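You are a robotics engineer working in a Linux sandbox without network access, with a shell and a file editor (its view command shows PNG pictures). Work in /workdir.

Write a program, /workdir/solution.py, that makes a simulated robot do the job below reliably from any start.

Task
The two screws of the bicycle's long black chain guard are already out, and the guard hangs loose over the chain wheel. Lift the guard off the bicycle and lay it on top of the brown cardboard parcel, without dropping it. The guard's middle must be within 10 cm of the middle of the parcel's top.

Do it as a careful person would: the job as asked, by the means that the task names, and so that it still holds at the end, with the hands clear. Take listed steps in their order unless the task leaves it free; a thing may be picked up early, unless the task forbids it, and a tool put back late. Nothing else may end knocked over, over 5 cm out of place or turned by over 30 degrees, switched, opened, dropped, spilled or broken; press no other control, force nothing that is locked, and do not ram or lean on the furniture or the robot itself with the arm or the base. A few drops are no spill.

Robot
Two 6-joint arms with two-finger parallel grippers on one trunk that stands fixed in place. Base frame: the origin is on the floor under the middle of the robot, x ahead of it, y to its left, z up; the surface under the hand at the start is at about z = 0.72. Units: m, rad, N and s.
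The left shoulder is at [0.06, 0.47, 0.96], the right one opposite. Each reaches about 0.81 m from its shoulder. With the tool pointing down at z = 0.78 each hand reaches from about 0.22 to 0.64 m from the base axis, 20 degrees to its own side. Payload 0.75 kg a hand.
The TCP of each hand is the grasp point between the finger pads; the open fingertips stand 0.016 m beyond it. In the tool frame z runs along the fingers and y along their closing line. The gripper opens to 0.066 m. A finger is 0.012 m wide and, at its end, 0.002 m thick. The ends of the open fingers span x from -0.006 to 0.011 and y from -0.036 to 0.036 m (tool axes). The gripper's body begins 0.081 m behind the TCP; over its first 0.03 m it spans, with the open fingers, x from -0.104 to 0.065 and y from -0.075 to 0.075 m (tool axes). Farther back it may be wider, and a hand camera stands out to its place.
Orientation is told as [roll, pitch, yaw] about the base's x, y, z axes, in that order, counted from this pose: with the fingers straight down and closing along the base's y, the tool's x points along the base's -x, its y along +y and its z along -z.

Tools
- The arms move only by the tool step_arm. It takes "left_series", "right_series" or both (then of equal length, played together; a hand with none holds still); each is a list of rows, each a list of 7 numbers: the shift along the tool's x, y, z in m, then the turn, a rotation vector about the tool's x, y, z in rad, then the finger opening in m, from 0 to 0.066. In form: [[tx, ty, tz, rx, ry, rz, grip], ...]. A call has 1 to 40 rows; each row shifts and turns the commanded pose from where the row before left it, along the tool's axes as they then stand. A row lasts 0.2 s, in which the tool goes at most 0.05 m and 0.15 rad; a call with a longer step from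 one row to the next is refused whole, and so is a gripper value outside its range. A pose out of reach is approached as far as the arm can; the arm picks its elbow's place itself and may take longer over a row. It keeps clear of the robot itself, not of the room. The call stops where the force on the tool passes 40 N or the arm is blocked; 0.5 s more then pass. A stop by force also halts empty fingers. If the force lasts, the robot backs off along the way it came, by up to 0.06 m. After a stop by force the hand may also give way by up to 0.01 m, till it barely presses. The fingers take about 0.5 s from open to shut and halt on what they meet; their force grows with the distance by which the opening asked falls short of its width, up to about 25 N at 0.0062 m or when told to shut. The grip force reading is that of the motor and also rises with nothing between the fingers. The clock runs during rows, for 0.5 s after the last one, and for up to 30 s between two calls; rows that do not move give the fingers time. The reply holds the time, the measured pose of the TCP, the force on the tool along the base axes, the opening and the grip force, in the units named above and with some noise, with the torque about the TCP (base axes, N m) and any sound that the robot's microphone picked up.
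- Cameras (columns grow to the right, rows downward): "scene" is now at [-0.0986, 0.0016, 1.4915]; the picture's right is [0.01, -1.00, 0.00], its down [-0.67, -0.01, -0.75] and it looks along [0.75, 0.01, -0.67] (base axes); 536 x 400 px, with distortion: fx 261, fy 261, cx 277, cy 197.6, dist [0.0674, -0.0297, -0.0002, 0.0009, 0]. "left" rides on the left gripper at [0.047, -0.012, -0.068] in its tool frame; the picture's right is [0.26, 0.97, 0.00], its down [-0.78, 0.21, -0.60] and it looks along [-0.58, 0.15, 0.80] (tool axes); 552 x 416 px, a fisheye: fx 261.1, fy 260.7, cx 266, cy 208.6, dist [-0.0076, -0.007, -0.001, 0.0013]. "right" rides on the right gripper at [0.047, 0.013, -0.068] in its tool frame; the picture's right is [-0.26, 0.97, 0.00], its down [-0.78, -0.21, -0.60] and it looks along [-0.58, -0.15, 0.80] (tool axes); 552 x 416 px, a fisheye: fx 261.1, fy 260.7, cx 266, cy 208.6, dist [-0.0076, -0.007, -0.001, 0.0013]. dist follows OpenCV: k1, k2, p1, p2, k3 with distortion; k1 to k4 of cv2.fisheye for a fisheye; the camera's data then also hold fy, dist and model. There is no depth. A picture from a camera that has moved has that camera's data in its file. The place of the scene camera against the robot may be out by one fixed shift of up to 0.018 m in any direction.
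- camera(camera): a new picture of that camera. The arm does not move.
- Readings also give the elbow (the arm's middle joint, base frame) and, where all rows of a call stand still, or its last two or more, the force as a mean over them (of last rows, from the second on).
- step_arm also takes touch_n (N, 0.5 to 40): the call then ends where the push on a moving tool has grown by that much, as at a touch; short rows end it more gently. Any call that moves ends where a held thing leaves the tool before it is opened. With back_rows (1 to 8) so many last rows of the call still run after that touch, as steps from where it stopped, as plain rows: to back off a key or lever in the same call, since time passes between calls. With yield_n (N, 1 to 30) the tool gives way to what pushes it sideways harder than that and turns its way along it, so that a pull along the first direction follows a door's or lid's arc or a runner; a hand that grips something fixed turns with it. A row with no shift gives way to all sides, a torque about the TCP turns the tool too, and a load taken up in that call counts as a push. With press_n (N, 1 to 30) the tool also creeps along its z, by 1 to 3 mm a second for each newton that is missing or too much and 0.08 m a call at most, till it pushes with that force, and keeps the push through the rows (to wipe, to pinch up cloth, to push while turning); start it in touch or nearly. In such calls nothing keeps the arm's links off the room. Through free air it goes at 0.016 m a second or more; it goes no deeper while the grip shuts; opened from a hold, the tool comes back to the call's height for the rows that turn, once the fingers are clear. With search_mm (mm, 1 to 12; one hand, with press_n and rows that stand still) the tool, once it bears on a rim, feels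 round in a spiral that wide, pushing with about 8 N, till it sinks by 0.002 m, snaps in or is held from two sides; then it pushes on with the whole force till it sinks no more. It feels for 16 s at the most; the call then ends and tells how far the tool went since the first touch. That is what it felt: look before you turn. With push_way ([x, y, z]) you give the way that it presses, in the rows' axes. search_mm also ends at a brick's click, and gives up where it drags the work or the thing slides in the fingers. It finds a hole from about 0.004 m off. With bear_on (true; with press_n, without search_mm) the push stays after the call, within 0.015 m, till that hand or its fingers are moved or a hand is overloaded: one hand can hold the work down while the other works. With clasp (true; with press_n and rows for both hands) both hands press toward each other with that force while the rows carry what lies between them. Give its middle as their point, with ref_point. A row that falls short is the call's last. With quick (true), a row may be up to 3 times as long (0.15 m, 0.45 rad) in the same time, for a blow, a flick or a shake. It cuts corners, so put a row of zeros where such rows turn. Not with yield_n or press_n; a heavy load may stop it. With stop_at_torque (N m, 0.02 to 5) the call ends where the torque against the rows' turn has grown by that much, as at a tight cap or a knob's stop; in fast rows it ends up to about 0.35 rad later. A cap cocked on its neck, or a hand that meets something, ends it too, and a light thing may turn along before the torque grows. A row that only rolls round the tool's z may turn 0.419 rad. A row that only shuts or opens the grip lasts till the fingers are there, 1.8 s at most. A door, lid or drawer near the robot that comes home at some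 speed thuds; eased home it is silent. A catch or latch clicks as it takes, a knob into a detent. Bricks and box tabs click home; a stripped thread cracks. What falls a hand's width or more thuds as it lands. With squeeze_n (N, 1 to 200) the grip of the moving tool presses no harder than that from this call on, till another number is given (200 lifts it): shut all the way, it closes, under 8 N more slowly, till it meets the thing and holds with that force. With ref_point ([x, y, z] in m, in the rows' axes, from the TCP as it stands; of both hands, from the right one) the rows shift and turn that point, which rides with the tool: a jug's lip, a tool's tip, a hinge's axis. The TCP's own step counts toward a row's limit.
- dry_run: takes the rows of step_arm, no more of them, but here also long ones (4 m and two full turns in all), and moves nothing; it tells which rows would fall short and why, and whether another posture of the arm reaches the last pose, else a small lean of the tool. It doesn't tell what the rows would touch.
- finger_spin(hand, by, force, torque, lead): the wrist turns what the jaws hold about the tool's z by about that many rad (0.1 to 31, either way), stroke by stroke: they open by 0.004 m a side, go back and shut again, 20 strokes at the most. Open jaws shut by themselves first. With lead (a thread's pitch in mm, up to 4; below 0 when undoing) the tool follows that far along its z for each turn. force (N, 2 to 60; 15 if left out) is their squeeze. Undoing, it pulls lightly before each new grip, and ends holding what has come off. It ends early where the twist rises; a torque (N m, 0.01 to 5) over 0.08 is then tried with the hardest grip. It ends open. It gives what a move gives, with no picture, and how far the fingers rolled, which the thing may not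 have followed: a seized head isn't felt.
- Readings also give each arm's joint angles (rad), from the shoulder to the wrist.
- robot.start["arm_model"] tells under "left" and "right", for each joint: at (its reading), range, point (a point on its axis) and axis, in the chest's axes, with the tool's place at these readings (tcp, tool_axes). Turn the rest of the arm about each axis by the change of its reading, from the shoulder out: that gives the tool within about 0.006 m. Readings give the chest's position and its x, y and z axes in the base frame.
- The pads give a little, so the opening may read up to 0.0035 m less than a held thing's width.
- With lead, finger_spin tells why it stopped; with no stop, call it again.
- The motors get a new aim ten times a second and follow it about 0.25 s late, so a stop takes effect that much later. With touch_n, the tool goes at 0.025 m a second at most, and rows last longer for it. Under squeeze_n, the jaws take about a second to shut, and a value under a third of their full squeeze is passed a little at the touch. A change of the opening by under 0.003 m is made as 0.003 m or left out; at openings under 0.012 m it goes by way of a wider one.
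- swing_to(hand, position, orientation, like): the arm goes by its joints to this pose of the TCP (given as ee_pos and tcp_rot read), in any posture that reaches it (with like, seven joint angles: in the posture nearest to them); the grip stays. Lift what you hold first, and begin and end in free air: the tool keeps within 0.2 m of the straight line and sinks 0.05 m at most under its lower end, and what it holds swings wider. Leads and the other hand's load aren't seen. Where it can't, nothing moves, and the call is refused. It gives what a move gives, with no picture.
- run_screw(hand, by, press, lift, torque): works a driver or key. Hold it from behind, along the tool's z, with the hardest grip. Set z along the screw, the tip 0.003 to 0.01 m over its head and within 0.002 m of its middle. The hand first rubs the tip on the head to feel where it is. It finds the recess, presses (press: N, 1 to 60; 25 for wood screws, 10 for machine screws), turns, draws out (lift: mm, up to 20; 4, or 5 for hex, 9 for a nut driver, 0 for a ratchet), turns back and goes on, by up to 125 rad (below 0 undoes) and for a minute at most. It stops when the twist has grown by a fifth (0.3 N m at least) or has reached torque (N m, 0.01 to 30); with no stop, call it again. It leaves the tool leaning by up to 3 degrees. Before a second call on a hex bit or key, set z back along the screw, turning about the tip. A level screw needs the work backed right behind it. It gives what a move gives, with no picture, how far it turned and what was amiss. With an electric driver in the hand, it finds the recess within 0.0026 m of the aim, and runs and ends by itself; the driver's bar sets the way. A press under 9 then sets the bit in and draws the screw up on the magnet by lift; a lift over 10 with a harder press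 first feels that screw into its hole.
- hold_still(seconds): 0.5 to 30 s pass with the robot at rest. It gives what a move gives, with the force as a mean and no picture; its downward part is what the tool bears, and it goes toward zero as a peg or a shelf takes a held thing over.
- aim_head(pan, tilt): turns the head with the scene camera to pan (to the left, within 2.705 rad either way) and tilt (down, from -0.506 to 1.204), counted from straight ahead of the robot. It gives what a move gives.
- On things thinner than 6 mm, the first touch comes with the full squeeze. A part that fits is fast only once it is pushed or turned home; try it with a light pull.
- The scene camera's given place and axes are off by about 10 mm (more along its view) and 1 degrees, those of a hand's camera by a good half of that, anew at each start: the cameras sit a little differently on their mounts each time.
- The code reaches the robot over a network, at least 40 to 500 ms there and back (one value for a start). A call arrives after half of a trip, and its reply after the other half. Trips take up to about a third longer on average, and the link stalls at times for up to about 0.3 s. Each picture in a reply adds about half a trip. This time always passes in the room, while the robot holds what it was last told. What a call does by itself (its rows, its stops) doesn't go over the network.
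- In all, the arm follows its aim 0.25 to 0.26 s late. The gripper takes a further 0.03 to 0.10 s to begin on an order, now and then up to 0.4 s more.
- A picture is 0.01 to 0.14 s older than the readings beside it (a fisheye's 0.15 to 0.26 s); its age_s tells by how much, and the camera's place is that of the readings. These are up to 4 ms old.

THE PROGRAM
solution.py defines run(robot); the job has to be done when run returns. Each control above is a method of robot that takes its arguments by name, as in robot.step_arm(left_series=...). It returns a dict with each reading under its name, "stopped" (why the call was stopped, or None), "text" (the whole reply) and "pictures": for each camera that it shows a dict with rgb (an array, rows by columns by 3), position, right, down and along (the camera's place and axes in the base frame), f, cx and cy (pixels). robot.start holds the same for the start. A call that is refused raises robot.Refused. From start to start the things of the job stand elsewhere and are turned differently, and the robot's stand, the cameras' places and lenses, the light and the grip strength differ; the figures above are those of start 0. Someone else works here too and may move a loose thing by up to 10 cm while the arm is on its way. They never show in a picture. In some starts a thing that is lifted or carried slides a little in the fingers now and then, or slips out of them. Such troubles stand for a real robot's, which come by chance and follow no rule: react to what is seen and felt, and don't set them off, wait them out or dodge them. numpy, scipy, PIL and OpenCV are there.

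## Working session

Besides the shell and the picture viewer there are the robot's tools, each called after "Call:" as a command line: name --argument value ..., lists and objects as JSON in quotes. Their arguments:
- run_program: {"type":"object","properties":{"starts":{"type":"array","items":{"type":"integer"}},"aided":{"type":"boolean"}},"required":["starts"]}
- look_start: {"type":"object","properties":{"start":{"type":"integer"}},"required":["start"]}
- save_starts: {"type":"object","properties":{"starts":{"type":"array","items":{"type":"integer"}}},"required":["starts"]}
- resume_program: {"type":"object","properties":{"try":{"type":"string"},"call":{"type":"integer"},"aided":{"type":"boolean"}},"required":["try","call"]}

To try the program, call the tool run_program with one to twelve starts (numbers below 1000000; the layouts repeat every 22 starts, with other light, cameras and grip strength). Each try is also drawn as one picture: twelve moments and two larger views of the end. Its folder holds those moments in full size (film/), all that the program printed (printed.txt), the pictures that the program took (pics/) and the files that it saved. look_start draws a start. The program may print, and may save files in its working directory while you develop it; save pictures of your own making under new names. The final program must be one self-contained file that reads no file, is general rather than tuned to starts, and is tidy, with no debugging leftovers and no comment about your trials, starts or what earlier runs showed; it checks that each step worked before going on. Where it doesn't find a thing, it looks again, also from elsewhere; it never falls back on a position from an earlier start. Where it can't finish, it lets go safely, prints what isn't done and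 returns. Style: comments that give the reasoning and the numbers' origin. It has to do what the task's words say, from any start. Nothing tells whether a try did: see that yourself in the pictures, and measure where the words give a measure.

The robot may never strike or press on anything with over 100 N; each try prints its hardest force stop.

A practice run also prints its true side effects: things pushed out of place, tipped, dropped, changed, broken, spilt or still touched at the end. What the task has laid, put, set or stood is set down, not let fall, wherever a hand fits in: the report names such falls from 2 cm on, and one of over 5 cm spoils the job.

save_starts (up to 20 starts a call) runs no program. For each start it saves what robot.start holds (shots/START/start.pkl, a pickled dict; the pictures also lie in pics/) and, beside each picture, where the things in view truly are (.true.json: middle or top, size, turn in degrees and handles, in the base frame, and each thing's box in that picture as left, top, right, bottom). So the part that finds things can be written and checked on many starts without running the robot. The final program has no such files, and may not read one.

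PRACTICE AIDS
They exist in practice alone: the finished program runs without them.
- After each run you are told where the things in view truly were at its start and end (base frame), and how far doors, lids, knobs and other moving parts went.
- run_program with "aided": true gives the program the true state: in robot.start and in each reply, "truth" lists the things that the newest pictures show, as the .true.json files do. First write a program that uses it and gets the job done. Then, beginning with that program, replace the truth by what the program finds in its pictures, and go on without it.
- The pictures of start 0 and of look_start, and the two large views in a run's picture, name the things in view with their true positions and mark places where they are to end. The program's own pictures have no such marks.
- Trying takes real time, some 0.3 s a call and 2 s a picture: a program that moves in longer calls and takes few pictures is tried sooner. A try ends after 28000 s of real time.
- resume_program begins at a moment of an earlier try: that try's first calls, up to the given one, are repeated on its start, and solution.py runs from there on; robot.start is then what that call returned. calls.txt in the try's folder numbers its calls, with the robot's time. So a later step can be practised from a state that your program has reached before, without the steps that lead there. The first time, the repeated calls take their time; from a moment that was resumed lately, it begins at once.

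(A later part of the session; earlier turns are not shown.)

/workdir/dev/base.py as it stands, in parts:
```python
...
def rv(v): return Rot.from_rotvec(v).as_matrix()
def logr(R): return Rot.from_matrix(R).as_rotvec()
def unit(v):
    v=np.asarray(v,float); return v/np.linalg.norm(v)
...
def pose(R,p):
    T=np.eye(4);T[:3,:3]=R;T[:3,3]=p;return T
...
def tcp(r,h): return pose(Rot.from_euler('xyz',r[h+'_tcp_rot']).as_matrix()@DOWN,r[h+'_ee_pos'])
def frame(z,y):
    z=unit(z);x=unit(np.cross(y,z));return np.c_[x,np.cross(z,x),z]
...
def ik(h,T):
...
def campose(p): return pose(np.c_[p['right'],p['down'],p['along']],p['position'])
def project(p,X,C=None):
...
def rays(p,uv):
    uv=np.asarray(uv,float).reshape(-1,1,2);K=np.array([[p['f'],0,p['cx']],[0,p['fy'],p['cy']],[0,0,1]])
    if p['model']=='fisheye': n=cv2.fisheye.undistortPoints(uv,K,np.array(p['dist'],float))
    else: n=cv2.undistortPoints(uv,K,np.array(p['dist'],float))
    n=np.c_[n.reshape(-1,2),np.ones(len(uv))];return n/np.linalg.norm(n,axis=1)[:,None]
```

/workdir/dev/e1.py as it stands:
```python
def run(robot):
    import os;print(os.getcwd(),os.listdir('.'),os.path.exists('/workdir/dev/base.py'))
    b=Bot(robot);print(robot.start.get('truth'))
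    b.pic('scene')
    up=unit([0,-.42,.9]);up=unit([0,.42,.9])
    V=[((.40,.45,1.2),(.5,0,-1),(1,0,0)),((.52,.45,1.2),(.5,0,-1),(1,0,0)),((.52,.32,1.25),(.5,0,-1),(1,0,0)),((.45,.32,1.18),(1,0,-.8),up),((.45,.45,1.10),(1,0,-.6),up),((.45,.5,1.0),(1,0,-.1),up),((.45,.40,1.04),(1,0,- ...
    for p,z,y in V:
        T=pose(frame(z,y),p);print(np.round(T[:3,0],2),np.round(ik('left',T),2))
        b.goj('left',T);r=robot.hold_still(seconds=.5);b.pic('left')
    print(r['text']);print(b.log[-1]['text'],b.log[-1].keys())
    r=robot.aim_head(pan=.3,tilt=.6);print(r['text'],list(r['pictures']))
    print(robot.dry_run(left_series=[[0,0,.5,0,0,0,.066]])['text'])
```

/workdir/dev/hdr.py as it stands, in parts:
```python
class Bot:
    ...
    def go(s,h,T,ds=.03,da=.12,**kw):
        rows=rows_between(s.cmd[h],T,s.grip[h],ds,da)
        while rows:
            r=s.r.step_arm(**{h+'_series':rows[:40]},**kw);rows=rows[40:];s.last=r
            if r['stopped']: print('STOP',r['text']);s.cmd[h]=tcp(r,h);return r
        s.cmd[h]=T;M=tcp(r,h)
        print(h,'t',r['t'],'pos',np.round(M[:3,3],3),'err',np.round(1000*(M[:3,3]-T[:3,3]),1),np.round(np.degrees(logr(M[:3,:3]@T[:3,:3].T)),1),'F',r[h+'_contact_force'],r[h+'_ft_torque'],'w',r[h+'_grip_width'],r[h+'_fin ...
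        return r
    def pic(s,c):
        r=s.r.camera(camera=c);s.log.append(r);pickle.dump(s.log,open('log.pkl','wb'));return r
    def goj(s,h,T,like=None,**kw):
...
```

Call:
run_program --starts '[0]' --aided true

```text
start 0: the program crashed; ended at 8 s after 7 calls; force stops 0; side effects: none; picture: runs/004_start0/film.png
truly, at the start (base frame, m): chain guard middle [0.605, 0.323, 1.022], turned -92.0 degrees; parcel middle [0.441, -0.056, 0.795], turned 61.0 degrees; rear guard bracket middle [0.599, 0.437, 1.11], turned to 0.0 degrees (shut 0.0, open 0.0); right pedal middle [0.512, 0.332, 0.942], turned to 0.0 degrees (shut 0.0, open 360.0); front wheel middle [0.622, -0.421, 1.063], turned to -0.6 degrees (shut 0.0, open 360.0); rear sprocket middle [0.615, 0.697, 1.112], turned to -2.3 degrees (shut 0.0, open 360.0); rear brake stirrup middle [0.659, 0.342, 1.053], slid to -0.0 (shut 0.0, open 0.004); rear wheel middle [0.662, 0.697, 1.112], turned to 0.0 degrees (shut 0.0, open 360.0); flat screwdriver middle [0.406, -0.474, 0.731], turned -30.0 degrees
truly, at the end (base frame, m): chain guard middle [0.605, 0.323, 1.022], turned -92.0 degrees; parcel middle [0.441, -0.056, 0.795], turned 61.0 degrees; rear guard bracket middle [0.599, 0.437, 1.11], turned to 0.0 degrees (shut 0.0, open 0.0); rear brake stirrup middle [0.659, 0.342, 1.053], slid to -0.0 (shut 0.0, open 0.004); rear sprocket middle [0.615, 0.697, 1.112], turned to -2.3 degrees (shut 0.0, open 360.0); bicycle middle [0.662, 0.424, 1.34], turned -90.0 degrees; right pedal middle [0.512, 0.332, 0.942], turned to 0.0 degrees (shut 0.0, open 360.0); rear wheel middle [0.662, 0.697, 1.112], turned to 0.0 degrees (shut 0.0, open 360.0); stand catch middle [0.58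, 0.731, 1.092], turned to -0.0 degrees (shut 0.0, open 90.0); pedal crank middle [0.649, 0.197, 1.058], turned to -1.0 degrees (shut 0.0, open 360.0); front wheel middle [0.622, -0.421, 1.063], turned to -0.6 degrees (shut 0.0, open 360.0); spray bottle trigger middle [0.48, -0.733, 0.945], turned to -0.0 degrees (shut 0.0, open 20.0); bicycle stand middle [0.661, 0.68, 0.887], turned to -0.0 degrees (shut 0.0, open 72.0); flat screwdriver middle [0.406, -0.474, 0.731], turned -30.0 degrees
truly, parts that move: rear guard bracket turns from 0 (shut) to 0 (open) degrees: 0 at the start, 0 to 0 on the way, 0 at the end; right pedal turns from 0 (shut) to 360 (open) degrees: 0 at the start, 0 to 0 on the way, 0 at the end; front wheel turns from 0 (shut) to 360 (open) degrees: -0.6 at the start, -0.6 to -0.6 on the way, -0.6 at the end; rear sprocket turns from 0 (shut) to 360 (open) degrees: -2.3 at the start, -2.3 to -2.3 on the way, -2.3 at the end; rear brake stirrup slides from 0 (shut) to 4 (open) mm: -0 at the start, -0 to -0 on the way, -0 at the end; rear wheel turns from 0 (shut) to 360 (open) degrees: 0 at the start, 0 to 0 on the way, 0 at the end; pedal crank turns from 0 (shut) to 360 (open) degrees: -1 at the start, -1 to -1 on the way, -1 at the end; bicycle stand turns from 0 (shut) to 72 (open) degrees: -0 at the start, -0 to -0 on the way, -0 at the end
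 [0.498, 0.111, 0.031], 'yaw': -92.0, 'tilt': 106, 'foot_top_z': [0.865, 1.178]}, {'name': 'parcel', 'centre': [0.441, -0.056, 0.795], 'size': [0.3, 0.22, 0.15], 'yaw': 61.0, 'tilt': 0, 'foot_top_z': [0.72, 0.87]}, {'name': 'rear guard bracket', 'centre': [0.599, 0.437, 1.11], 'moves': 'turns', 'axis': [0.0, -1.0, 0.0], 'pivot': [0.597, 0.429, 1.127], 'now': 0.0, 'shut_open': [0.0, 0.0]}, {'name': 'right pedal', 'centre': [0.512, 0.332, 0.942], 'moves': 'turns', 'axis': [1.0, 0.0, 0.0], 'pivot': [0.662, 0.332, 0.942], 'now': 0.0, 'shut_open': [0.0, 360.0]}, {'name': 'front wheel', 'centre': [0.622, -0.421, 1.063], 'moves': 'turns', 'axis': [0.75, -0.61, 0.27], 'pivot': [0.622, -0.421, 1.062], 'now': -0.6, 'shut_open': [0.0, 360.0]}, {'name': 'rear sprocket', 'centre': [0.615, 0.697, 1.112], 'moves': 'turns', 'axis': [1.0, 0.0, 0.0], 'pivot': [0.662, 0.697, 1.112], 'now': -2.3, 'shut_open': [0.0, 360.0]}, {'name': 'rear brake stirrup', 'centre': [0.659, 0.342, 1.053], 'moves': 'slides', 'axis': [0.0, -1.0, 0.0], 'now': -0.0, 'shut_open': [0.0, 0.004]}, {'name': 'rear wheel', 'centre': [0.662, 0.697, 1.112], 'handles': [[0.662, 1.035, 1.113]], 'moves': 'turns', 'axis': [1.0, 0.0, 0.0], 'pivot': [0.662, 0.697, 1.112], 'now': 0.0, 'shut_open': [0.0, 360.0]}, {'name': 'flat screwdriver', 'centre': [0.406, -0.474, 0.731], 'size': [0.195, 0.023, 0.023], 'yaw': -30.0, 'tilt': 0, 'foot_top_z': [0.72, 0.743]}]
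[-0.  1.  0.] [[ 0.08 -0.28  1.46 -0.04  1.5  -1.5 ]]
left J t 3.9 pos [0.396 0.451 1.199] err [-3.8  1.  -1.4] [-0.1  0.4  0.3] F [-9.9, 1.8, -10.3] [0.13, 0.46, 0.08] w 0.066 0.1 q [ 0.08 -0.29  1.47 -0.04  1.5  -1.49] [ 0.08 -0.28  1.46 -0.04  1.5  -1.5 ]
[-0.  1.  0.] [[ 0.05  0.14  0.98 -0.02  1.56 -1.52]]
left J t 6.6 pos [0.517 0.45  1.201] err [-2.8 -0.3  0.6] [ 0.   0.  -0.1] F [-16.8, -0.6, -17.3] [0.11, -0.42, 0.06] w 0.066 0.0 q [ 0.05  0.13  1.   -0.02  1.55 -1.52] [ 0.05  0.14  0.98 -0.02  1.56 -1.52]
[-0.  1.  0.] []
Traceback (most recent call last):
  File "solution.py", line 93, in run
    b.goj('left',T);r=robot.hold_still(seconds=.5);b.pic('left')
    ~~~~~^^^^^^^^^^
  File "solution.py", line 75, in goj
    q1=min(ik(h,T),key=lambda q:np.abs(q-(q0 if like is None else like)).sum())
ValueError: min() iterable argument is empty
```

```bash
cd /workdir; head -c 600 runs/004_start0/printed.txt; ls runs/004_start0; cat runs/004_start0/calls.txt | cut -c1-200; sed -i 's/((.52,.32,1.25),(.5,0,-1),(1,0,0))/((.50,.32,1.22),(.7,-.1,-1),(1,0,0))/; s/print(robot.start.get(.truth.))//' dev/e1.py; cat dev/base.py dev/hdr.py dev/e1.py > solution.py
```

```text
/workdir/runs/004_start0 ['.link', 'solution.py', 'printed.txt', 'pics'] True
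[{'name': 'chain guard', 'centre': [0.605, 0.323, 1.022], 'size': [0.498, 0.111, 0.031], 'yaw': -92.0, 'tilt': 106, 'foot_top_z': [0.865, 1.178]}, {'name': 'parcel', 'centre': [0.441, -0.056, 0.795], 'size': [0.3, 0.22, 0.15], 'yaw': 61.0, 'tilt': 0, 'foot_top_z': [0.72, 0.87]}, {'name': 'rear guard bracket', 'centre': [0.599, 0.437, 1.11], 'moves': 'turns', 'axis': [0.0, -1.0, 0.0], 'pivot': [0.597, 0.429, 1.127], 'now': 0.0, 'shut_open': [0.0, 0.0]}, {'name': 'right pedal', 'centre': [0.512, 0.332, 0.942], 'moves':calls.txt
film
film.png
log.pkl
pics
printed.txt
solution.py
1 0.1 s camera
2 3.9 s step_arm
3 5.0 s hold_still
4 5.0 s camera
5 6.6 s step_arm
6 7.7 s hold_still
7 7.8 s camera
```

Call:
run_program --starts '[0]' --aided true

```text
start 0: the program ran to its end; ended at 34 s after 33 calls; force stops 0; side effects: none; picture: runs/005_start0/film.png
truly, at the start (base frame, m): chain guard middle [0.605, 0.323, 1.022], turned -92.0 degrees; parcel middle [0.441, -0.056, 0.795], turned 61.0 degrees; rear guard bracket middle [0.599, 0.437, 1.11], turned to 0.0 degrees (shut 0.0, open 0.0); right pedal middle [0.512, 0.332, 0.942], turned to 0.0 degrees (shut 0.0, open 360.0); front wheel middle [0.622, -0.421, 1.063], turned to -0.6 degrees (shut 0.0, open 360.0); rear sprocket middle [0.615, 0.697, 1.112], turned to -2.3 degrees (shut 0.0, open 360.0); rear brake stirrup middle [0.659, 0.342, 1.053], slid to -0.0 (shut 0.0, open 0.004); rear wheel middle [0.662, 0.697, 1.112], turned to 0.0 degrees (shut 0.0, open 360.0); flat screwdriver middle [0.406, -0.474, 0.731], turned -30.0 degrees
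truly, at the end (base frame, m): chain guard middle [0.605, 0.323, 1.022], turned -92.0 degrees; parcel middle [0.441, -0.056, 0.795], turned 61.0 degrees; right pedal middle [0.512, 0.332, 0.942], turned to 0.0 degrees (shut 0.0, open 360.0); rear guard bracket middle [0.599, 0.437, 1.11], turned to 0.0 degrees (shut 0.0, open 0.0); rear brake stirrup middle [0.659, 0.342, 1.053], slid to -0.0 (shut 0.0, open 0.004); pedal crank middle [0.649, 0.197, 1.058], turned to -1.0 degrees (shut 0.0, open 360.0); front wheel middle [0.622, -0.421, 1.063], turned to -0.6 degrees (shut 0.0, open 360.0); lower bell crank middle [0.638, 0.134, 1.101], turned to -0.0 degrees (shut -1.0, open 5.0); rear sprocket middle [0.615, 0.697, 1.112], turned to -2.3 degrees (shut 0.0, open 360.0); stand catch middle [0.58, 0.731, 1.092], turned to -0.0 degrees (shut 0.0, open 90.0); flat screwdriver middle [0.406, -0.474, 0.731], turned -30.0 degrees; rear wheel middle [0.662, 0.697, 1.112], turned to 0.0 degrees (shut 0.0, open 360.0)
truly, parts that move: rear guard bracket turns from 0 (shut) to 0 (open) degrees: 0 at the start, 0 to 0 on the way, 0 at the end; right pedal turns from 0 (shut) to 360 (open) degrees: 0 at the start, 0 to 0 on the way, 0 at the end; front wheel turns from 0 (shut) to 360 (open) degrees: -0.6 at the start, -0.6 to -0.6 on the way, -0.6 at the end; rear sprocket turns from 0 (shut) to 360 (open) degrees: -2.3 at the start, -2.3 to -2.3 on the way, -2.3 at the end; rear brake stirrup slides from 0 (shut) to 4 (open) mm: -0 at the start, -0 to -0 on the way, -0 at the end; rear wheel turns from 0 (shut) to 360 (open) degrees: 0 at the start, 0 to 0 on the way, 0 at the end; pedal crank turns from 0 (shut) to 360 (open) degrees: -1 at the start, -1 to -1 on the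 way, -1 at the end; bicycle stand turns from 0 (shut) to 72 (open) degrees: -0 at the start, -0 to -0 on the way, -0 at the end
66 0.1 q [ 0.66 -0.23  2.38  0.95 -0.71 -1.89] [ 0.66 -0.22  2.37  0.95 -0.71 -1.88]
[ 0.14  0.9  -0.42] [[ 0.75 -0.05  2.12 -2.11  0.66  1.15]
 [ 0.75 -0.05  2.12  1.03 -0.66 -1.99]]
left J t 28.7 pos [0.478 0.225 1.102] err [-1.5  4.6  2.5] [ 0.5 -0.1  0.4] F [-10.3, 9.5, -2.8] [0.05, -0.35, 0.28] w 0.066 0.1 q [ 0.75 -0.06  2.12  1.04 -0.66 -2.02] [ 0.75 -0.05  2.12  1.03 -0.66 -1.99]
[-0.04  0.91 -0.42] [[ 0.78 -0.49  2.59 -1.94  0.85  1.07]
 [ 0.78 -0.49  2.59  1.2  -0.85 -2.07]]
left J t 31.6 pos [0.381 0.349 1.079] err [ 1.1 -1.3 -1. ] [ 0.4  0.6 -0.4] F [13.4, -6.6, -0.5] [-0.01, 0.19, -0.45] w 0.066 0.0 q [ 0.78 -0.48  2.59  1.2  -0.84 -2.08] [ 0.78 -0.49  2.59  1.2  -0.85 -2.07]
t: 32.7
left_ee_pos: [0.3806, 0.3494, 1.0792]
left_tcp_rot: [1.45, -0.428, -1.524]
left_contact_force: [12.0, -6.7, -0.8]
left_mean force: [12.57, -6.82, -0.33]
left_ft_torque: [0.01, 0.18, -0.42]
left_grip_width: 0.066
left_finger_force: 0.0
left_joint angles: [0.777, -0.485, 0.0, 2.588, 1.206, -0.84, -2.086]
left_elbow: [-0.0021, 0.5309, 1.2531]
right_ee_pos: [0.3, -0.47, 1.1585]
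right_tcp_rot: [0.0, 0.009, 0.002]
right_contact_force: [-1.2, 0.8, -2.0]
right_mean force: [-1.71, -0.43, -1.66]
right_ft_torque: [0.02, -0.03, -0.01]
right_grip_width: 0.066
right_finger_force: 0.0
right_joint angles: [0.0, -0.337, 0.0, 1.583, 0.0, 1.902, -0.002]
right_elbow: [0.017, -0.4701, 1.263]
chest position: [-0.0001, 0.0001, 0.9599]
chest axes: [[1.0, 0.0, 0.0], [0.0, 1.0, 0.0], [0.0, 0.0, 1.0]]
head pan, tilt: [0.016, 0.73]
taken dict_keys(['stopped', 'text', 'taken', 'truth', 'pictures'])
t: 34.1
left_ee_pos: [0.3804, 0.3496, 1.079]
left_tcp_rot: [1.45, -0.428, -1.522]
left_contact_force: [10.5, -6.1, -1.4]
left_ft_torque: [0.01, 0.16, -0.39]
left_grip_width: 0.066
left_finger_force: 0.1
left_joint angles: [0.777, -0.485, 0.0, 2.588, 1.206, -0.841, -2.086]
left_elbow: [-0.0021, 0.5309, 1.2531]
right_ee_pos: [0.3, -0.47, 1.1585]
right_tcp_rot: [0.0, 0.009, 0.002]
right_contact_force: [-0.7, 0.3, -0.9]
right_ft_torque: [0.0, -0.02, -0.03]
right_grip_width: 0.066
right_finger_force: 0.1
right_joint angles: [0.0, -0.337, 0.0, 1.583, 0.0, 1.902, -0.002]
right_elbow: [0.017, -0.4701, 1.263]
chest position: [-0.0001, 0.0001, 0.9599]
chest axes: [[1.0, 0.0, 0.0], [0.0, 1.0, 0.0], [0.0, 0.0, 1.0]]
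head pan, tilt: [0.298, 0.6] []
left hand would fall short: row 1 (row 1: joint 6 at its end (1 is at the shoulder); short by 0.043 m and 0.0 rad; no clear posture reaches the last pose from here)
```

```bash
cd /workdir; grep "J t" runs/005_start0/printed.txt | cut -c1-130; cat > dev/mont.py <<'E'
import sys,cv2,numpy as np,pickle
def gam(im,g=.6): return (255*(im/255.)**g).astype(np.uint8)
def mont(ims,n=3,size=(552,416)):
    ims=[cv2.resize(i,size) for i in ims]
    while len(ims)%n: ims.append(np.zeros_like(ims[0]))
    return np.vstack([np.hstack(ims[k:k+n]) for k in range(0,len(ims),n)])
if __name__=='__main__':
    L=pickle.load(open(sys.argv[1]+'/log.pkl','rb'))
    ims=[gam(p['rgb'][...,::-1]) for r in L for p in r['pictures'].values()]
    a,b=(int(sys.argv[2]),int(sys.argv[3])) if len(sys.argv)>2 else (0,99)
    cv2.imwrite('/workdir/pics/a.jpg',mont(ims[a:b]),[1,92])
E
python3 dev/mont.py runs/005_start0 1 10
```

```text
left J t 3.9 pos [0.396 0.451 1.199] err [-3.6  0.8 -1.2] [-0.2  0.5  0.4] F [-8.3, 2.7, -8.3] [-0.06, 0.47, 0.0] w 0.066 0.1 q [ 
left J t 6.6 pos [0.518 0.45  1.2  ] err [-2.3  0.   0.2] [0.1 0.  0.1] F [-17.2, -0.4, -17.7] [0.09, -0.36, 0.09] w 0.066 0.1 q [
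left J t 9.2 pos [0.505 0.318 1.209] err [  5.1  -1.8 -11.3] [0.9 2.  0. ] F [19.8, -7.1, 16.3] [0.05, 0.44, -0.01] w 0.066 0.1 q 
left J t 12.7 pos [0.455 0.317 1.173] err [ 4.7 -3.4 -7.2] [ 1.   1.5 -0. ] F [12.8, -8.4, 9.1] [0.07, 0.38, 0.15] w 0.066 0.1 q [
left J t 15.8 pos [0.455 0.449 1.095] err [ 4.8 -1.1 -5.3] [ 0.1  1.3 -0.1] F [14.4, -3.4, 4.5] [0.15, 0.45, 0.05] w 0.066 0.0 q [
left J t 20.1 pos [0.452 0.5   1.005] err [2.3 0.3 5.2] [ 0.  -0.2 -0.2] F [2.2, -1.4, 10.2] [-0.07, 0.39, 0.11] w 0.066 0.1 q [-0
left J t 23.5 pos [0.45  0.402 1.03 ] err [  0.3   2.  -10.3] [0.9 1.4 0.2] F [0.3, 0.8, -12.6] [0.06, -0.29, 0.04] w 0.066 0.1 q 
left J t 26.2 pos [0.448 0.304 1.08 ] err [-1.7  3.6 -0.3] [0.4 0.2 0.2] F [-8.8, 7.3, -3.3] [-0.01, -0.2, 0.07] w 0.066 0.1 q [ 0
left J t 28.7 pos [0.478 0.225 1.102] err [-1.5  4.6  2.5] [ 0.5 -0.1  0.4] F [-10.3, 9.5, -2.8] [0.05, -0.35, 0.28] w 0.066 0.1 q
left J t 31.6 pos [0.381 0.349 1.079] err [ 1.1 -1.3 -1. ] [ 0.4  0.6 -0.4] F [13.4, -6.6, -0.5] [-0.01, 0.19, -0.45] w 0.066 0.0 
```

View /workdir/pics/a.jpg

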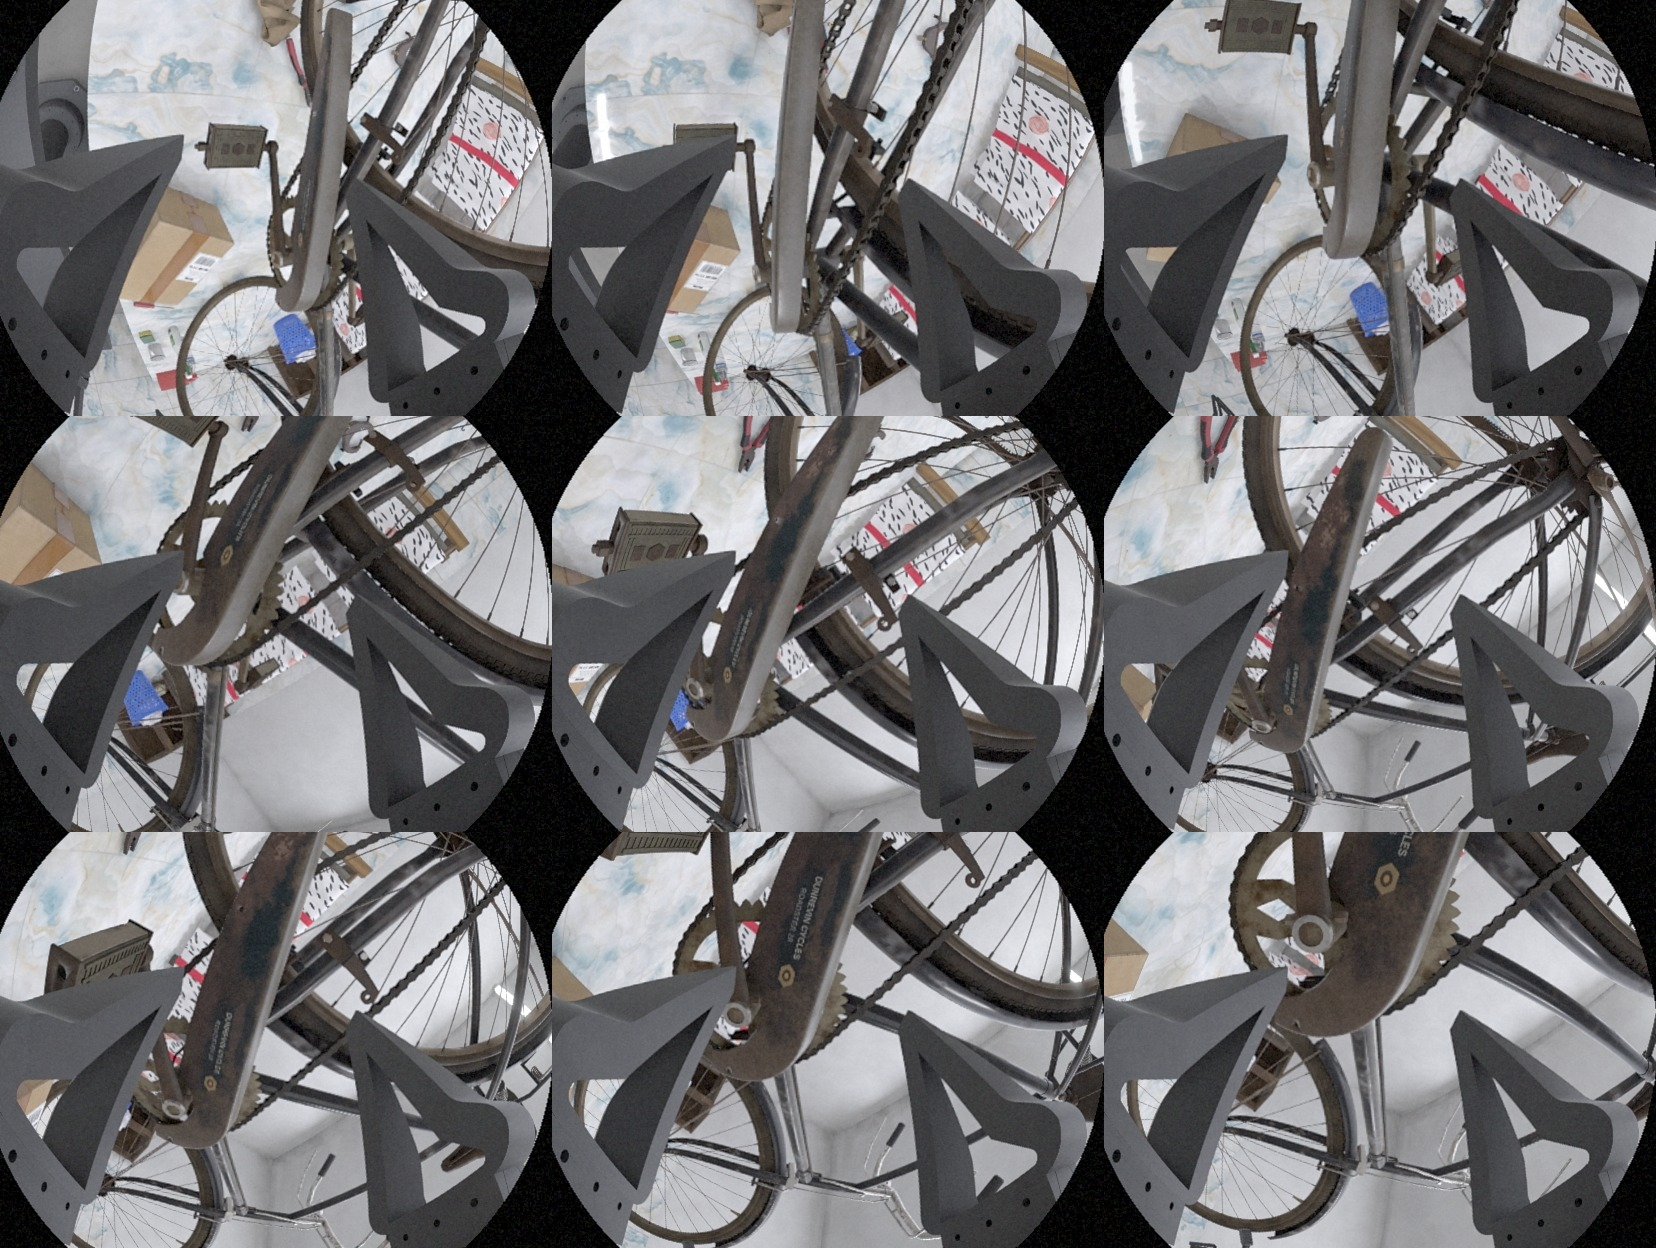

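```bash
cd /workdir/dev; cat > sfm.py <<'E'
from base import *
import sys
from scipy.optimize import least_squares
from scipy.sparse import lil_matrix
def finger_mask(hand='left'):
    m=np.zeros((416,552),np.uint8);cv2.circle(m,(266,208),280,255,-1)
    for P in ([(0,160),(188,128),(188,170),(112,385),(85,416),(0,416)],[(347,172),(480,225),(552,250),(552,416),(362,416),(340,215)]):
        P=np.array(P)
        if hand=='right': P=P*[-1,1]+[532,0]
        cv2.fillPoly(m,[P],0)
    return m
def bundle(P,masks,sp=.005,sr=.05,verbose=True):
    sift=cv2.SIFT_create(contrastThreshold=.015);F=[]
    for p,m in zip(P,masks):
        g=cv2.cvtColor((255*(p['rgb']/255.)**.6).astype(np.uint8),cv2.COLOR_RGB2GRAY)
        k,d=sift.detectAndCompute(g,m);uv=np.array([a.pt for a in k])-.25
        d=np.sqrt(d/d.sum(1,keepdims=True));F.append((uv,d,rays(p,uv)))
    par={}
    def find(a):
        while par.setdefault(a,a)!=a: a=par[a]
        return a
    for i in range(len(P)):
        for j in range(i):
            M=[a for a,b in cv2.BFMatcher().knnMatch(F[i][1],F[j][1],2) if a.distance<.75*b.distance]
            if len(M)<15: continue
            a=np.array([m.queryIdx for m in M]);b=np.array([m.trainIdx for m in M])
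            ra=F[i][2][a];rb=F[j][2][b]
            E,inl=cv2.findEssentialMat(ra[:,:2]/ra[:,2:],rb[:,:2]/rb[:,2:],np.eye(3),cv2.RANSAC,.999,.004)
            if inl is None or inl.sum()<14: continue
            for u,v in zip(a[inl[:,0]>0],b[inl[:,0]>0]): par[find((i,u))]=find((j,v))
    tr={}
    for a in list(par): tr.setdefault(find(a),[]).append(a)
    tr=[t for t in tr.values() if len({a[0] for a in t})==len(t)]
    C0=[campose(p) for p in P]
    for C in C0:
        u,_,v=np.linalg.svd(C[:3,:3]);C[:3,:3]=u@v
    ci=np.array([a[0] for t in tr for a in t]);pi=np.array([k for k,t in enumerate(tr) for a in t]);ry=np.array([F[a[0]][2][a[1]] for t in tr for a in t])
    n=len(P)
    def cams(x): return [C@pose(rv(x[6*i:6*i+3]),x[6*i+3:6*i+6]) for i,C in enumerate(C0)]
    def tri(Cs):
        Cs=np.array(Cs);d=np.einsum('nij,nj->ni',Cs[ci,:3,:3],ry);o=Cs[ci,:3,3];w=np.ones(len(ci))
        for it in range(2):
            A=(np.eye(3)-d[:,:,None]*d[:,None,:])*w[:,None,None];AA=np.zeros((len(tr),3,3));bb=np.zeros((len(tr),3))
            np.add.at(AA,pi,A);np.add.at(bb,pi,np.einsum('nij,nj->ni',A,o))
            X=np.linalg.solve(AA+1e-9*np.eye(3),bb[...,None])[...,0];v=X[pi]-o;r=np.linalg.norm(v,axis=1);w=1/np.maximum(r,.1)**2
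        return X,np.cross(v/r[:,None],d)*261,(v*d).sum(1)
    keep=np.ones(len(ci),bool)
    def res(x): return np.r_[(tri(cams(x))[1]*keep[:,None]).ravel(),(x.reshape(n,6)/([sr]*3+[sp]*3)).ravel()*.5]
    x=np.zeros(6*n)
    for fs in (8,2,.7):
        x=least_squares(res,x,loss='cauchy',f_scale=fs,x_scale=.01,max_nfev=25).x
        X,e,dep=tri(cams(x));bad=np.unique(pi[(dep<.03)|(np.linalg.norm(e,axis=1)>4*fs)]);keep=~np.isin(pi,bad)
    if verbose:
        print(len(tr),keep.sum(),np.median(np.linalg.norm(e[keep],axis=1)))
        for i,C in enumerate(cams(x)): print(i,(ci[keep]==i).sum(),np.round(np.degrees(logr(C[:3,:3]@C0[i][:3,:3].T)),1),np.round(1000*(C-C0[i])[:3,3],1))
    return cams(x),X[np.unique(pi[keep])]
if __name__=='__main__':
    L=pickle.load(open(sys.argv[1]+'/log.pkl','rb'));P=[p for r in L for p in r['pictures'].values()];N=[c for r in L for c in r['pictures']]
    Cs,X=bundle(P,[None if c=='scene' else finger_mask(c) for c in N])
    pickle.dump((P,Cs,X),open(sys.argv[1]+'/ba.pkl','wb'))
    t=X[(np.abs(X[:,2]-.72)<.06)&(X[:,0]<1.2)];print(len(t),np.percentile(t[:,2],[10,30,50,70,90]))
E
time python3 sfm.py ../runs/005_start0
```

```text
647 1473 0.18859196614935975
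0 15 [-1.1 -1.9 -0.9] [-35.   -1.1 -41.4]
1 146 [-1.9 -1.5 -0.9] [ 5.1  9.8 -1.5]
2 140 [-1.9 -1.6 -1. ] [15.8  9.9 -1.8]
3 72 [-2.  -1.1 -1. ] [10.8 -2.4  1.8]
4 82 [-1.4 -0.7 -1.2] [ 0.8 -5.1 -2.7]
5 89 [-1.  -1.4 -0.2] [-0.9 -4.1  3.5]
6 106 [-0.3 -1.4  0.5] [-1.9 -0.7  3.9]
7 170 [-0.4 -1.1  0.9] [-2.4  0.3  1.5]
8 256 [-0.5 -0.5  1. ] [-2.7  1.1 -0.7]
9 158 [-0.5 -0.3  1. ] [-3.5  1.6 -1.4]
10 239 [-0.3 -0.3  1.1] [-3.5  1.5 -0.5]
125 [0.66841719 0.67224878 0.71257124 0.71919822 0.7267563 ]
real	0m8.701s
user	0m13.347s
sys	0m0.203s
```

```bash
cd /workdir/dev; cat > t2.py <<'E'
from base import *
from mont import gam,mont
P,Cs,X=pickle.load(open('../runs/005_start0/ba.pkl','rb'))
g=X[(X[:,0]>.55)&(X[:,0]<.625)&(X[:,1]>.1)&(X[:,1]<.56)&(np.abs(X[:,2]-(1.03-(X[:,1]-.323)*.47))<.05)]
rng=np.random.default_rng(0);best=0
for i in range(3000):
    a,b,c=g[rng.choice(len(g),3,replace=False)];n=unit(np.cross(b-a,c-a)+1e-12);k=np.abs((g-a)@n)<.001
    if k.sum()>best: best=k.sum();K=k
c=g[K].mean(0);n=np.linalg.svd(g[K]-c)[2][2];n*=-np.sign(n[0]);print(len(g),best,c,n,np.degrees(np.arccos(n[2])))
ex=unit([0,-.905,.425]);ex=unit(ex-n*(ex@n));ey=np.cross(n,ex);print(ex,ey)
o=np.array([.605,.323,1.022]);o-=n*((o-c)@n);print(o)
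G=pose(np.c_[ex,ey,n],o);pickle.dump(G,open('G0.pkl','wb'))
def rect(p,C,G,z=0,s=2500):
    u,v=np.meshgrid(np.arange(-.3,.3,1/s),np.arange(.08,-.08,-1/s));W=np.stack([u,v,0*u+z],-1)@G[:3,:3].T+G[:3,3]
    m=project(p,W,C).astype(np.float32);im=gam(cv2.remap(p['rgb'][...,::-1],m[...,0],m[...,1],cv2.INTER_CUBIC),.5)
    for x in np.arange(-.25,.3,.05):
        for y in (-.05,0,.05): cv2.drawMarker(im,(int(round((x+.3)*s)),int(round((.08-y)*s))),(0,255,0),0,8)
    return im
if __name__=='__main__':
    cv2.imwrite('../pics/a.jpg',np.vstack([rect(P[i],Cs[i],G) for i in (6,10,9)]),[1,92])
E
python3 t2.py
```

```text
83 35 [0.58148592 0.29389048 1.05432802] [-0.98038654 -0.05560619 -0.18907717] 100.89893377246297
[-0.02946357 -0.90723822  0.41958397] [-0.1948695   0.41692537  0.88780579]
[0.58680494 0.321968   1.0184909 ]
```

View /workdir/pics/a.jpg

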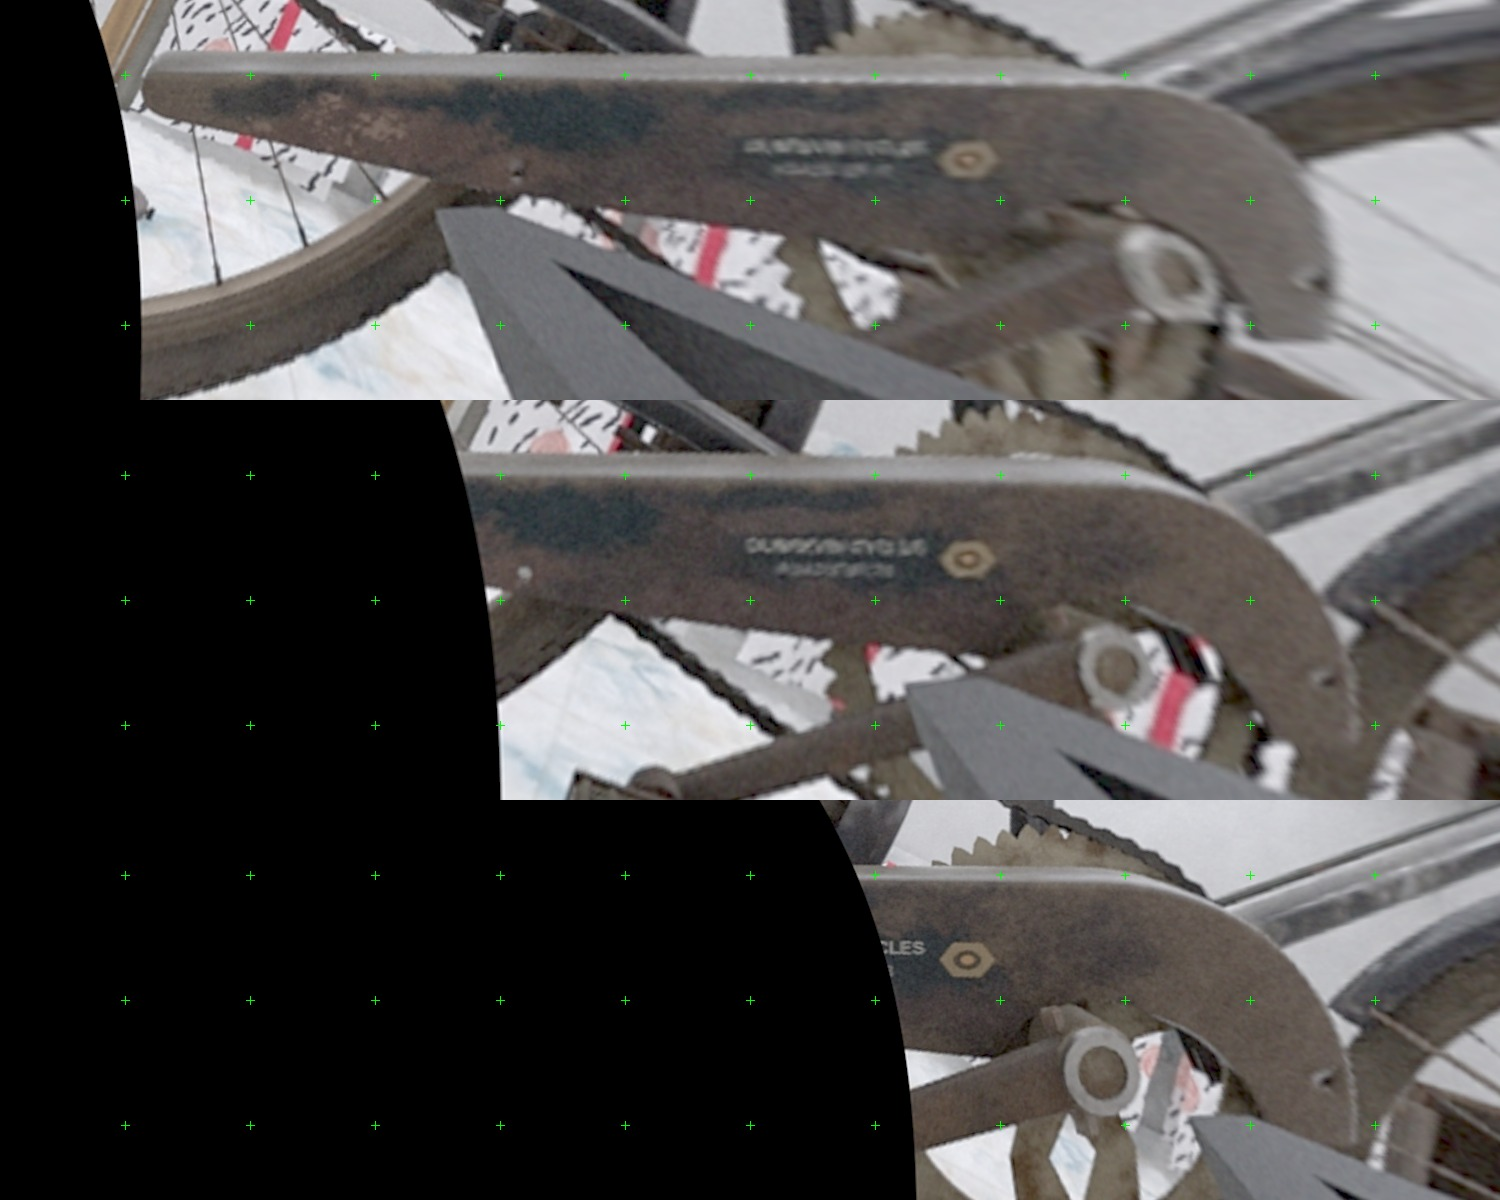

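```bash
cd /workdir; cat > dev/e2.py <<'E'
def run(robot):
    b=Bot(robot)
    robot.aim_head(pan=0,tilt=.6)
    b.goj('left',pose(frame((1,0,0),(0,1,0)),(.40,.33,1.3)))
    V=[((.27,-.06,1.25),(0,1,0),(.6,0,.8)),((.27,-.06,1.25),(0,1,0),(.8,0,-.6)),((.27,-.06,1.25),(0,1,0),(-.8,0,.6))]
    for p,z,y in V:
        T=pose(frame(z,y),p);print(np.round(T[:3,0],2),np.round(ik('right',T),2))
        if not ik('right',T): continue
        b.goj('right',T);r=robot.hold_still(seconds=.5);b.pic('scene');b.log[-1]['read']=r
        if y[2]<0:
            b.grip['right']=.031;b.go('right',T);r=robot.hold_still(seconds=1);b.pic('scene');b.log[-1]['read']=r;b.pic('right');b.grip['right']=.066
    b.pic('right')
E
cat dev/base.py dev/hdr.py dev/e2.py > solution.py
```

```text
(no output)
```

Call:
run_program --starts '[6]'

```text
start 6: the program ran to its end; ended at 27 s after 16 calls; force stops 0; side effects: none; picture: runs/006_start6/film.png
truly, at the start (base frame, m): chain guard middle [0.655, 0.273, 1.022], turned -92.0 degrees; parcel middle [0.466, -0.122, 0.795], turned -155.0 degrees; rear guard bracket middle [0.649, 0.387, 1.11], turned to 0.0 degrees (shut 0.0, open 0.0); front wheel middle [0.672, -0.471, 1.063], turned to -0.6 degrees (shut 0.0, open 360.0); right pedal middle [0.562, 0.282, 0.942], turned to 0.0 degrees (shut 0.0, open 360.0); stand catch middle [0.63, 0.681, 1.092], turned to -0.0 degrees (shut 0.0, open 90.0); rear sprocket middle [0.665, 0.647, 1.112], turned to -2.3 degrees (shut 0.0, open 360.0); flat screwdriver middle [0.456, -0.524, 0.731], turned -30.0 degrees; rear wheel middle [0.712, 0.647, 1.112], turned to 0.0 degrees (shut 0.0, open 360.0)
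truly, at the end (base frame, m): chain guard middle [0.655, 0.273, 1.022], turned -92.0 degrees; parcel middle [0.466, -0.122, 0.795], turned -155.0 degrees; rear guard bracket middle [0.649, 0.387, 1.11], turned to 0.0 degrees (shut 0.0, open 0.0); bicycle middle [0.712, 0.374, 1.34], turned -90.0 degrees; right pedal middle [0.562, 0.282, 0.942], turned to 0.0 degrees (shut 0.0, open 360.0); rear brake stirrup middle [0.709, 0.292, 1.053], slid to -0.0 (shut 0.0, open 0.004); pedal crank middle [0.699, 0.147, 1.058], turned to -1.0 degrees (shut 0.0, open 360.0); long brake rod middle [0.689, -0.035, 1.269], slid to -0.0 (shut -0.001, open 0.005)
truly, parts that move: rear guard bracket turns from 0 (shut) to 0 (open) degrees: 0 at the start, 0 to 0 on the way, 0 at the end; front wheel turns from 0 (shut) to 360 (open) degrees: -0.6 at the start, -0.6 to -0.6 on the way, -0.6 at the end; right pedal turns from 0 (shut) to 360 (open) degrees: 0 at the start, 0 to 0 on the way, 0 at the end; stand catch turns from 0 (shut) to 90 (open) degrees: -0 at the start, -0 to -0 on the way, -0 at the end; rear sprocket turns from 0 (shut) to 360 (open) degrees: -2.3 at the start, -2.3 to -2.3 on the way, -2.3 at the end; rear wheel turns from 0 (shut) to 360 (open) degrees: 0 at the start, 0 to 0 on the way, 0 at the end; rear brake stirrup slides from 0 (shut) to 4 (open) mm: -0 at the start, -0 to -0 on the way, -0 at the end; pedal crank turns from 0 (shut) to 360 (open) degrees: -1 at the start, -1 to -1 on the way, -1 at the end
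left J t 4.9 pos [0.402 0.326 1.294] err [ 2.1 -3.5 -5.9] [0.9 0.8 0.7] F [7.4, -7.7, 6.8] [-0.07, 0.2, 0.43] w 0.0659 0.1 q [ 0.8  -0.5   1.92 -1.41  0.82  1.33] [ 0.79 -0.52  1.92 -1.41  0.8   1.34]
[-0.8  0.   0.6] [[ 0.79 -0.2   1.83  1.62  0.79  0.57]
 [ 0.79 -0.2   1.83 -1.52 -0.79 -2.57]]
right J t 9.0 pos [ 0.268 -0.061  1.251] err [-1.6 -1.3  0.6] [-0.4 -1.3  0.1] F [2.2, -1.1, 6.3] [-0.07, -0.17, 0.4] w 0.0659 0.0 q [ 0.78 -0.21  1.83  1.61  0.79  0.56] [ 0.79 -0.2   1.83  1.62  0.79  0.57]
[ 0.6 -0.   0.8] [[ 0.79 -0.2   1.83  1.62  0.79  2.14]
 [ 0.79 -0.2   1.83 -1.52 -0.79 -1.  ]]
right J t 14.1 pos [ 0.268 -0.06   1.249] err [-1.5 -0.5 -1.2] [-0.5 -1.   0.1] F [-4.2, -3.7, 0.1] [-0.04, -0.09, -0.1] w 0.0659 0.1 q [ 0.79 -0.21  1.83  1.61  0.78  2.13] [ 0.79 -0.2   1.83  1.62  0.79  2.14]
right t 16.4 pos [ 0.269 -0.06   1.249] err [-1.4 -0.4 -1.4] [-0.5 -0.8  0.2] F [-4.2, -2.8, -0.1] [-0.01, -0.01, -0.04] w 0.0311 0.1 q [ 0.79 -0.21  1.83  1.61  0.79  2.13] []
[-0.6  0.  -0.8] [[ 0.79 -0.2   1.83  1.62  0.79 -1.  ]
 [ 0.79 -0.2   1.83 -1.52 -0.79  2.14]]
right J t 25.4 pos [ 0.269 -0.06   1.249] err [-1.2  0.5 -1.3] [-0.3 -0.4  0.1] F [2.4, 1.3, 6.1] [-0.08, -0.05, -0.01] w 0.0659 0.1 q [ 0.79 -0.2   1.83  1.62  0.78 -1.  ] [ 0.79 -0.2   1.83  1.62  0.79 -1.  ]
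```

```bash
cd /workdir/dev; cat > t3.py <<'E'
from base import *
from mont import gam,mont
L=pickle.load(open('../runs/006_start6/log.pkl','rb'));ims=[]
for r in L:
    if 'read' not in r: continue
    p=r['pictures']['scene'];T=tcp(r['read'],'right');C=campose(p)
    d=T[:3,:3].T@(C[:3,3]-T[:3,3]);ax=1 if abs(d[0])>abs(d[1]) else 0
    s=2000;u,v=np.meshgrid(np.arange(-.35,.05,1/s),np.arange(.125,-.125,-1/s));W=np.zeros(u.shape+(3,));W[...,2]=u;W[...,ax]=v
    m=project(p,W@T[:3,:3].T+T[:3,3]).astype(np.float32);im=gam(cv2.remap(p['rgb'][...,::-1],m[...,0],m[...,1],cv2.INTER_CUBIC),.5)
    for x in np.arange(-.3,.05,.05):
        for y in (-.1,-.05,0,.05,.1): cv2.drawMarker(im,(int(round((x+.35)*s)),int(round((.125-y)*s))),(0,255,0),0,8)
    cv2.putText(im,'up='+'xy'[ax]+str(np.round(d,2)),(5,20),0,.6,(0,0,255),2);ims.append(im)
cv2.imwrite('../pics/a.jpg',mont(ims,2,(800,500)),[1,90])
E
python3 t3.py
```

```text
(no output)
```

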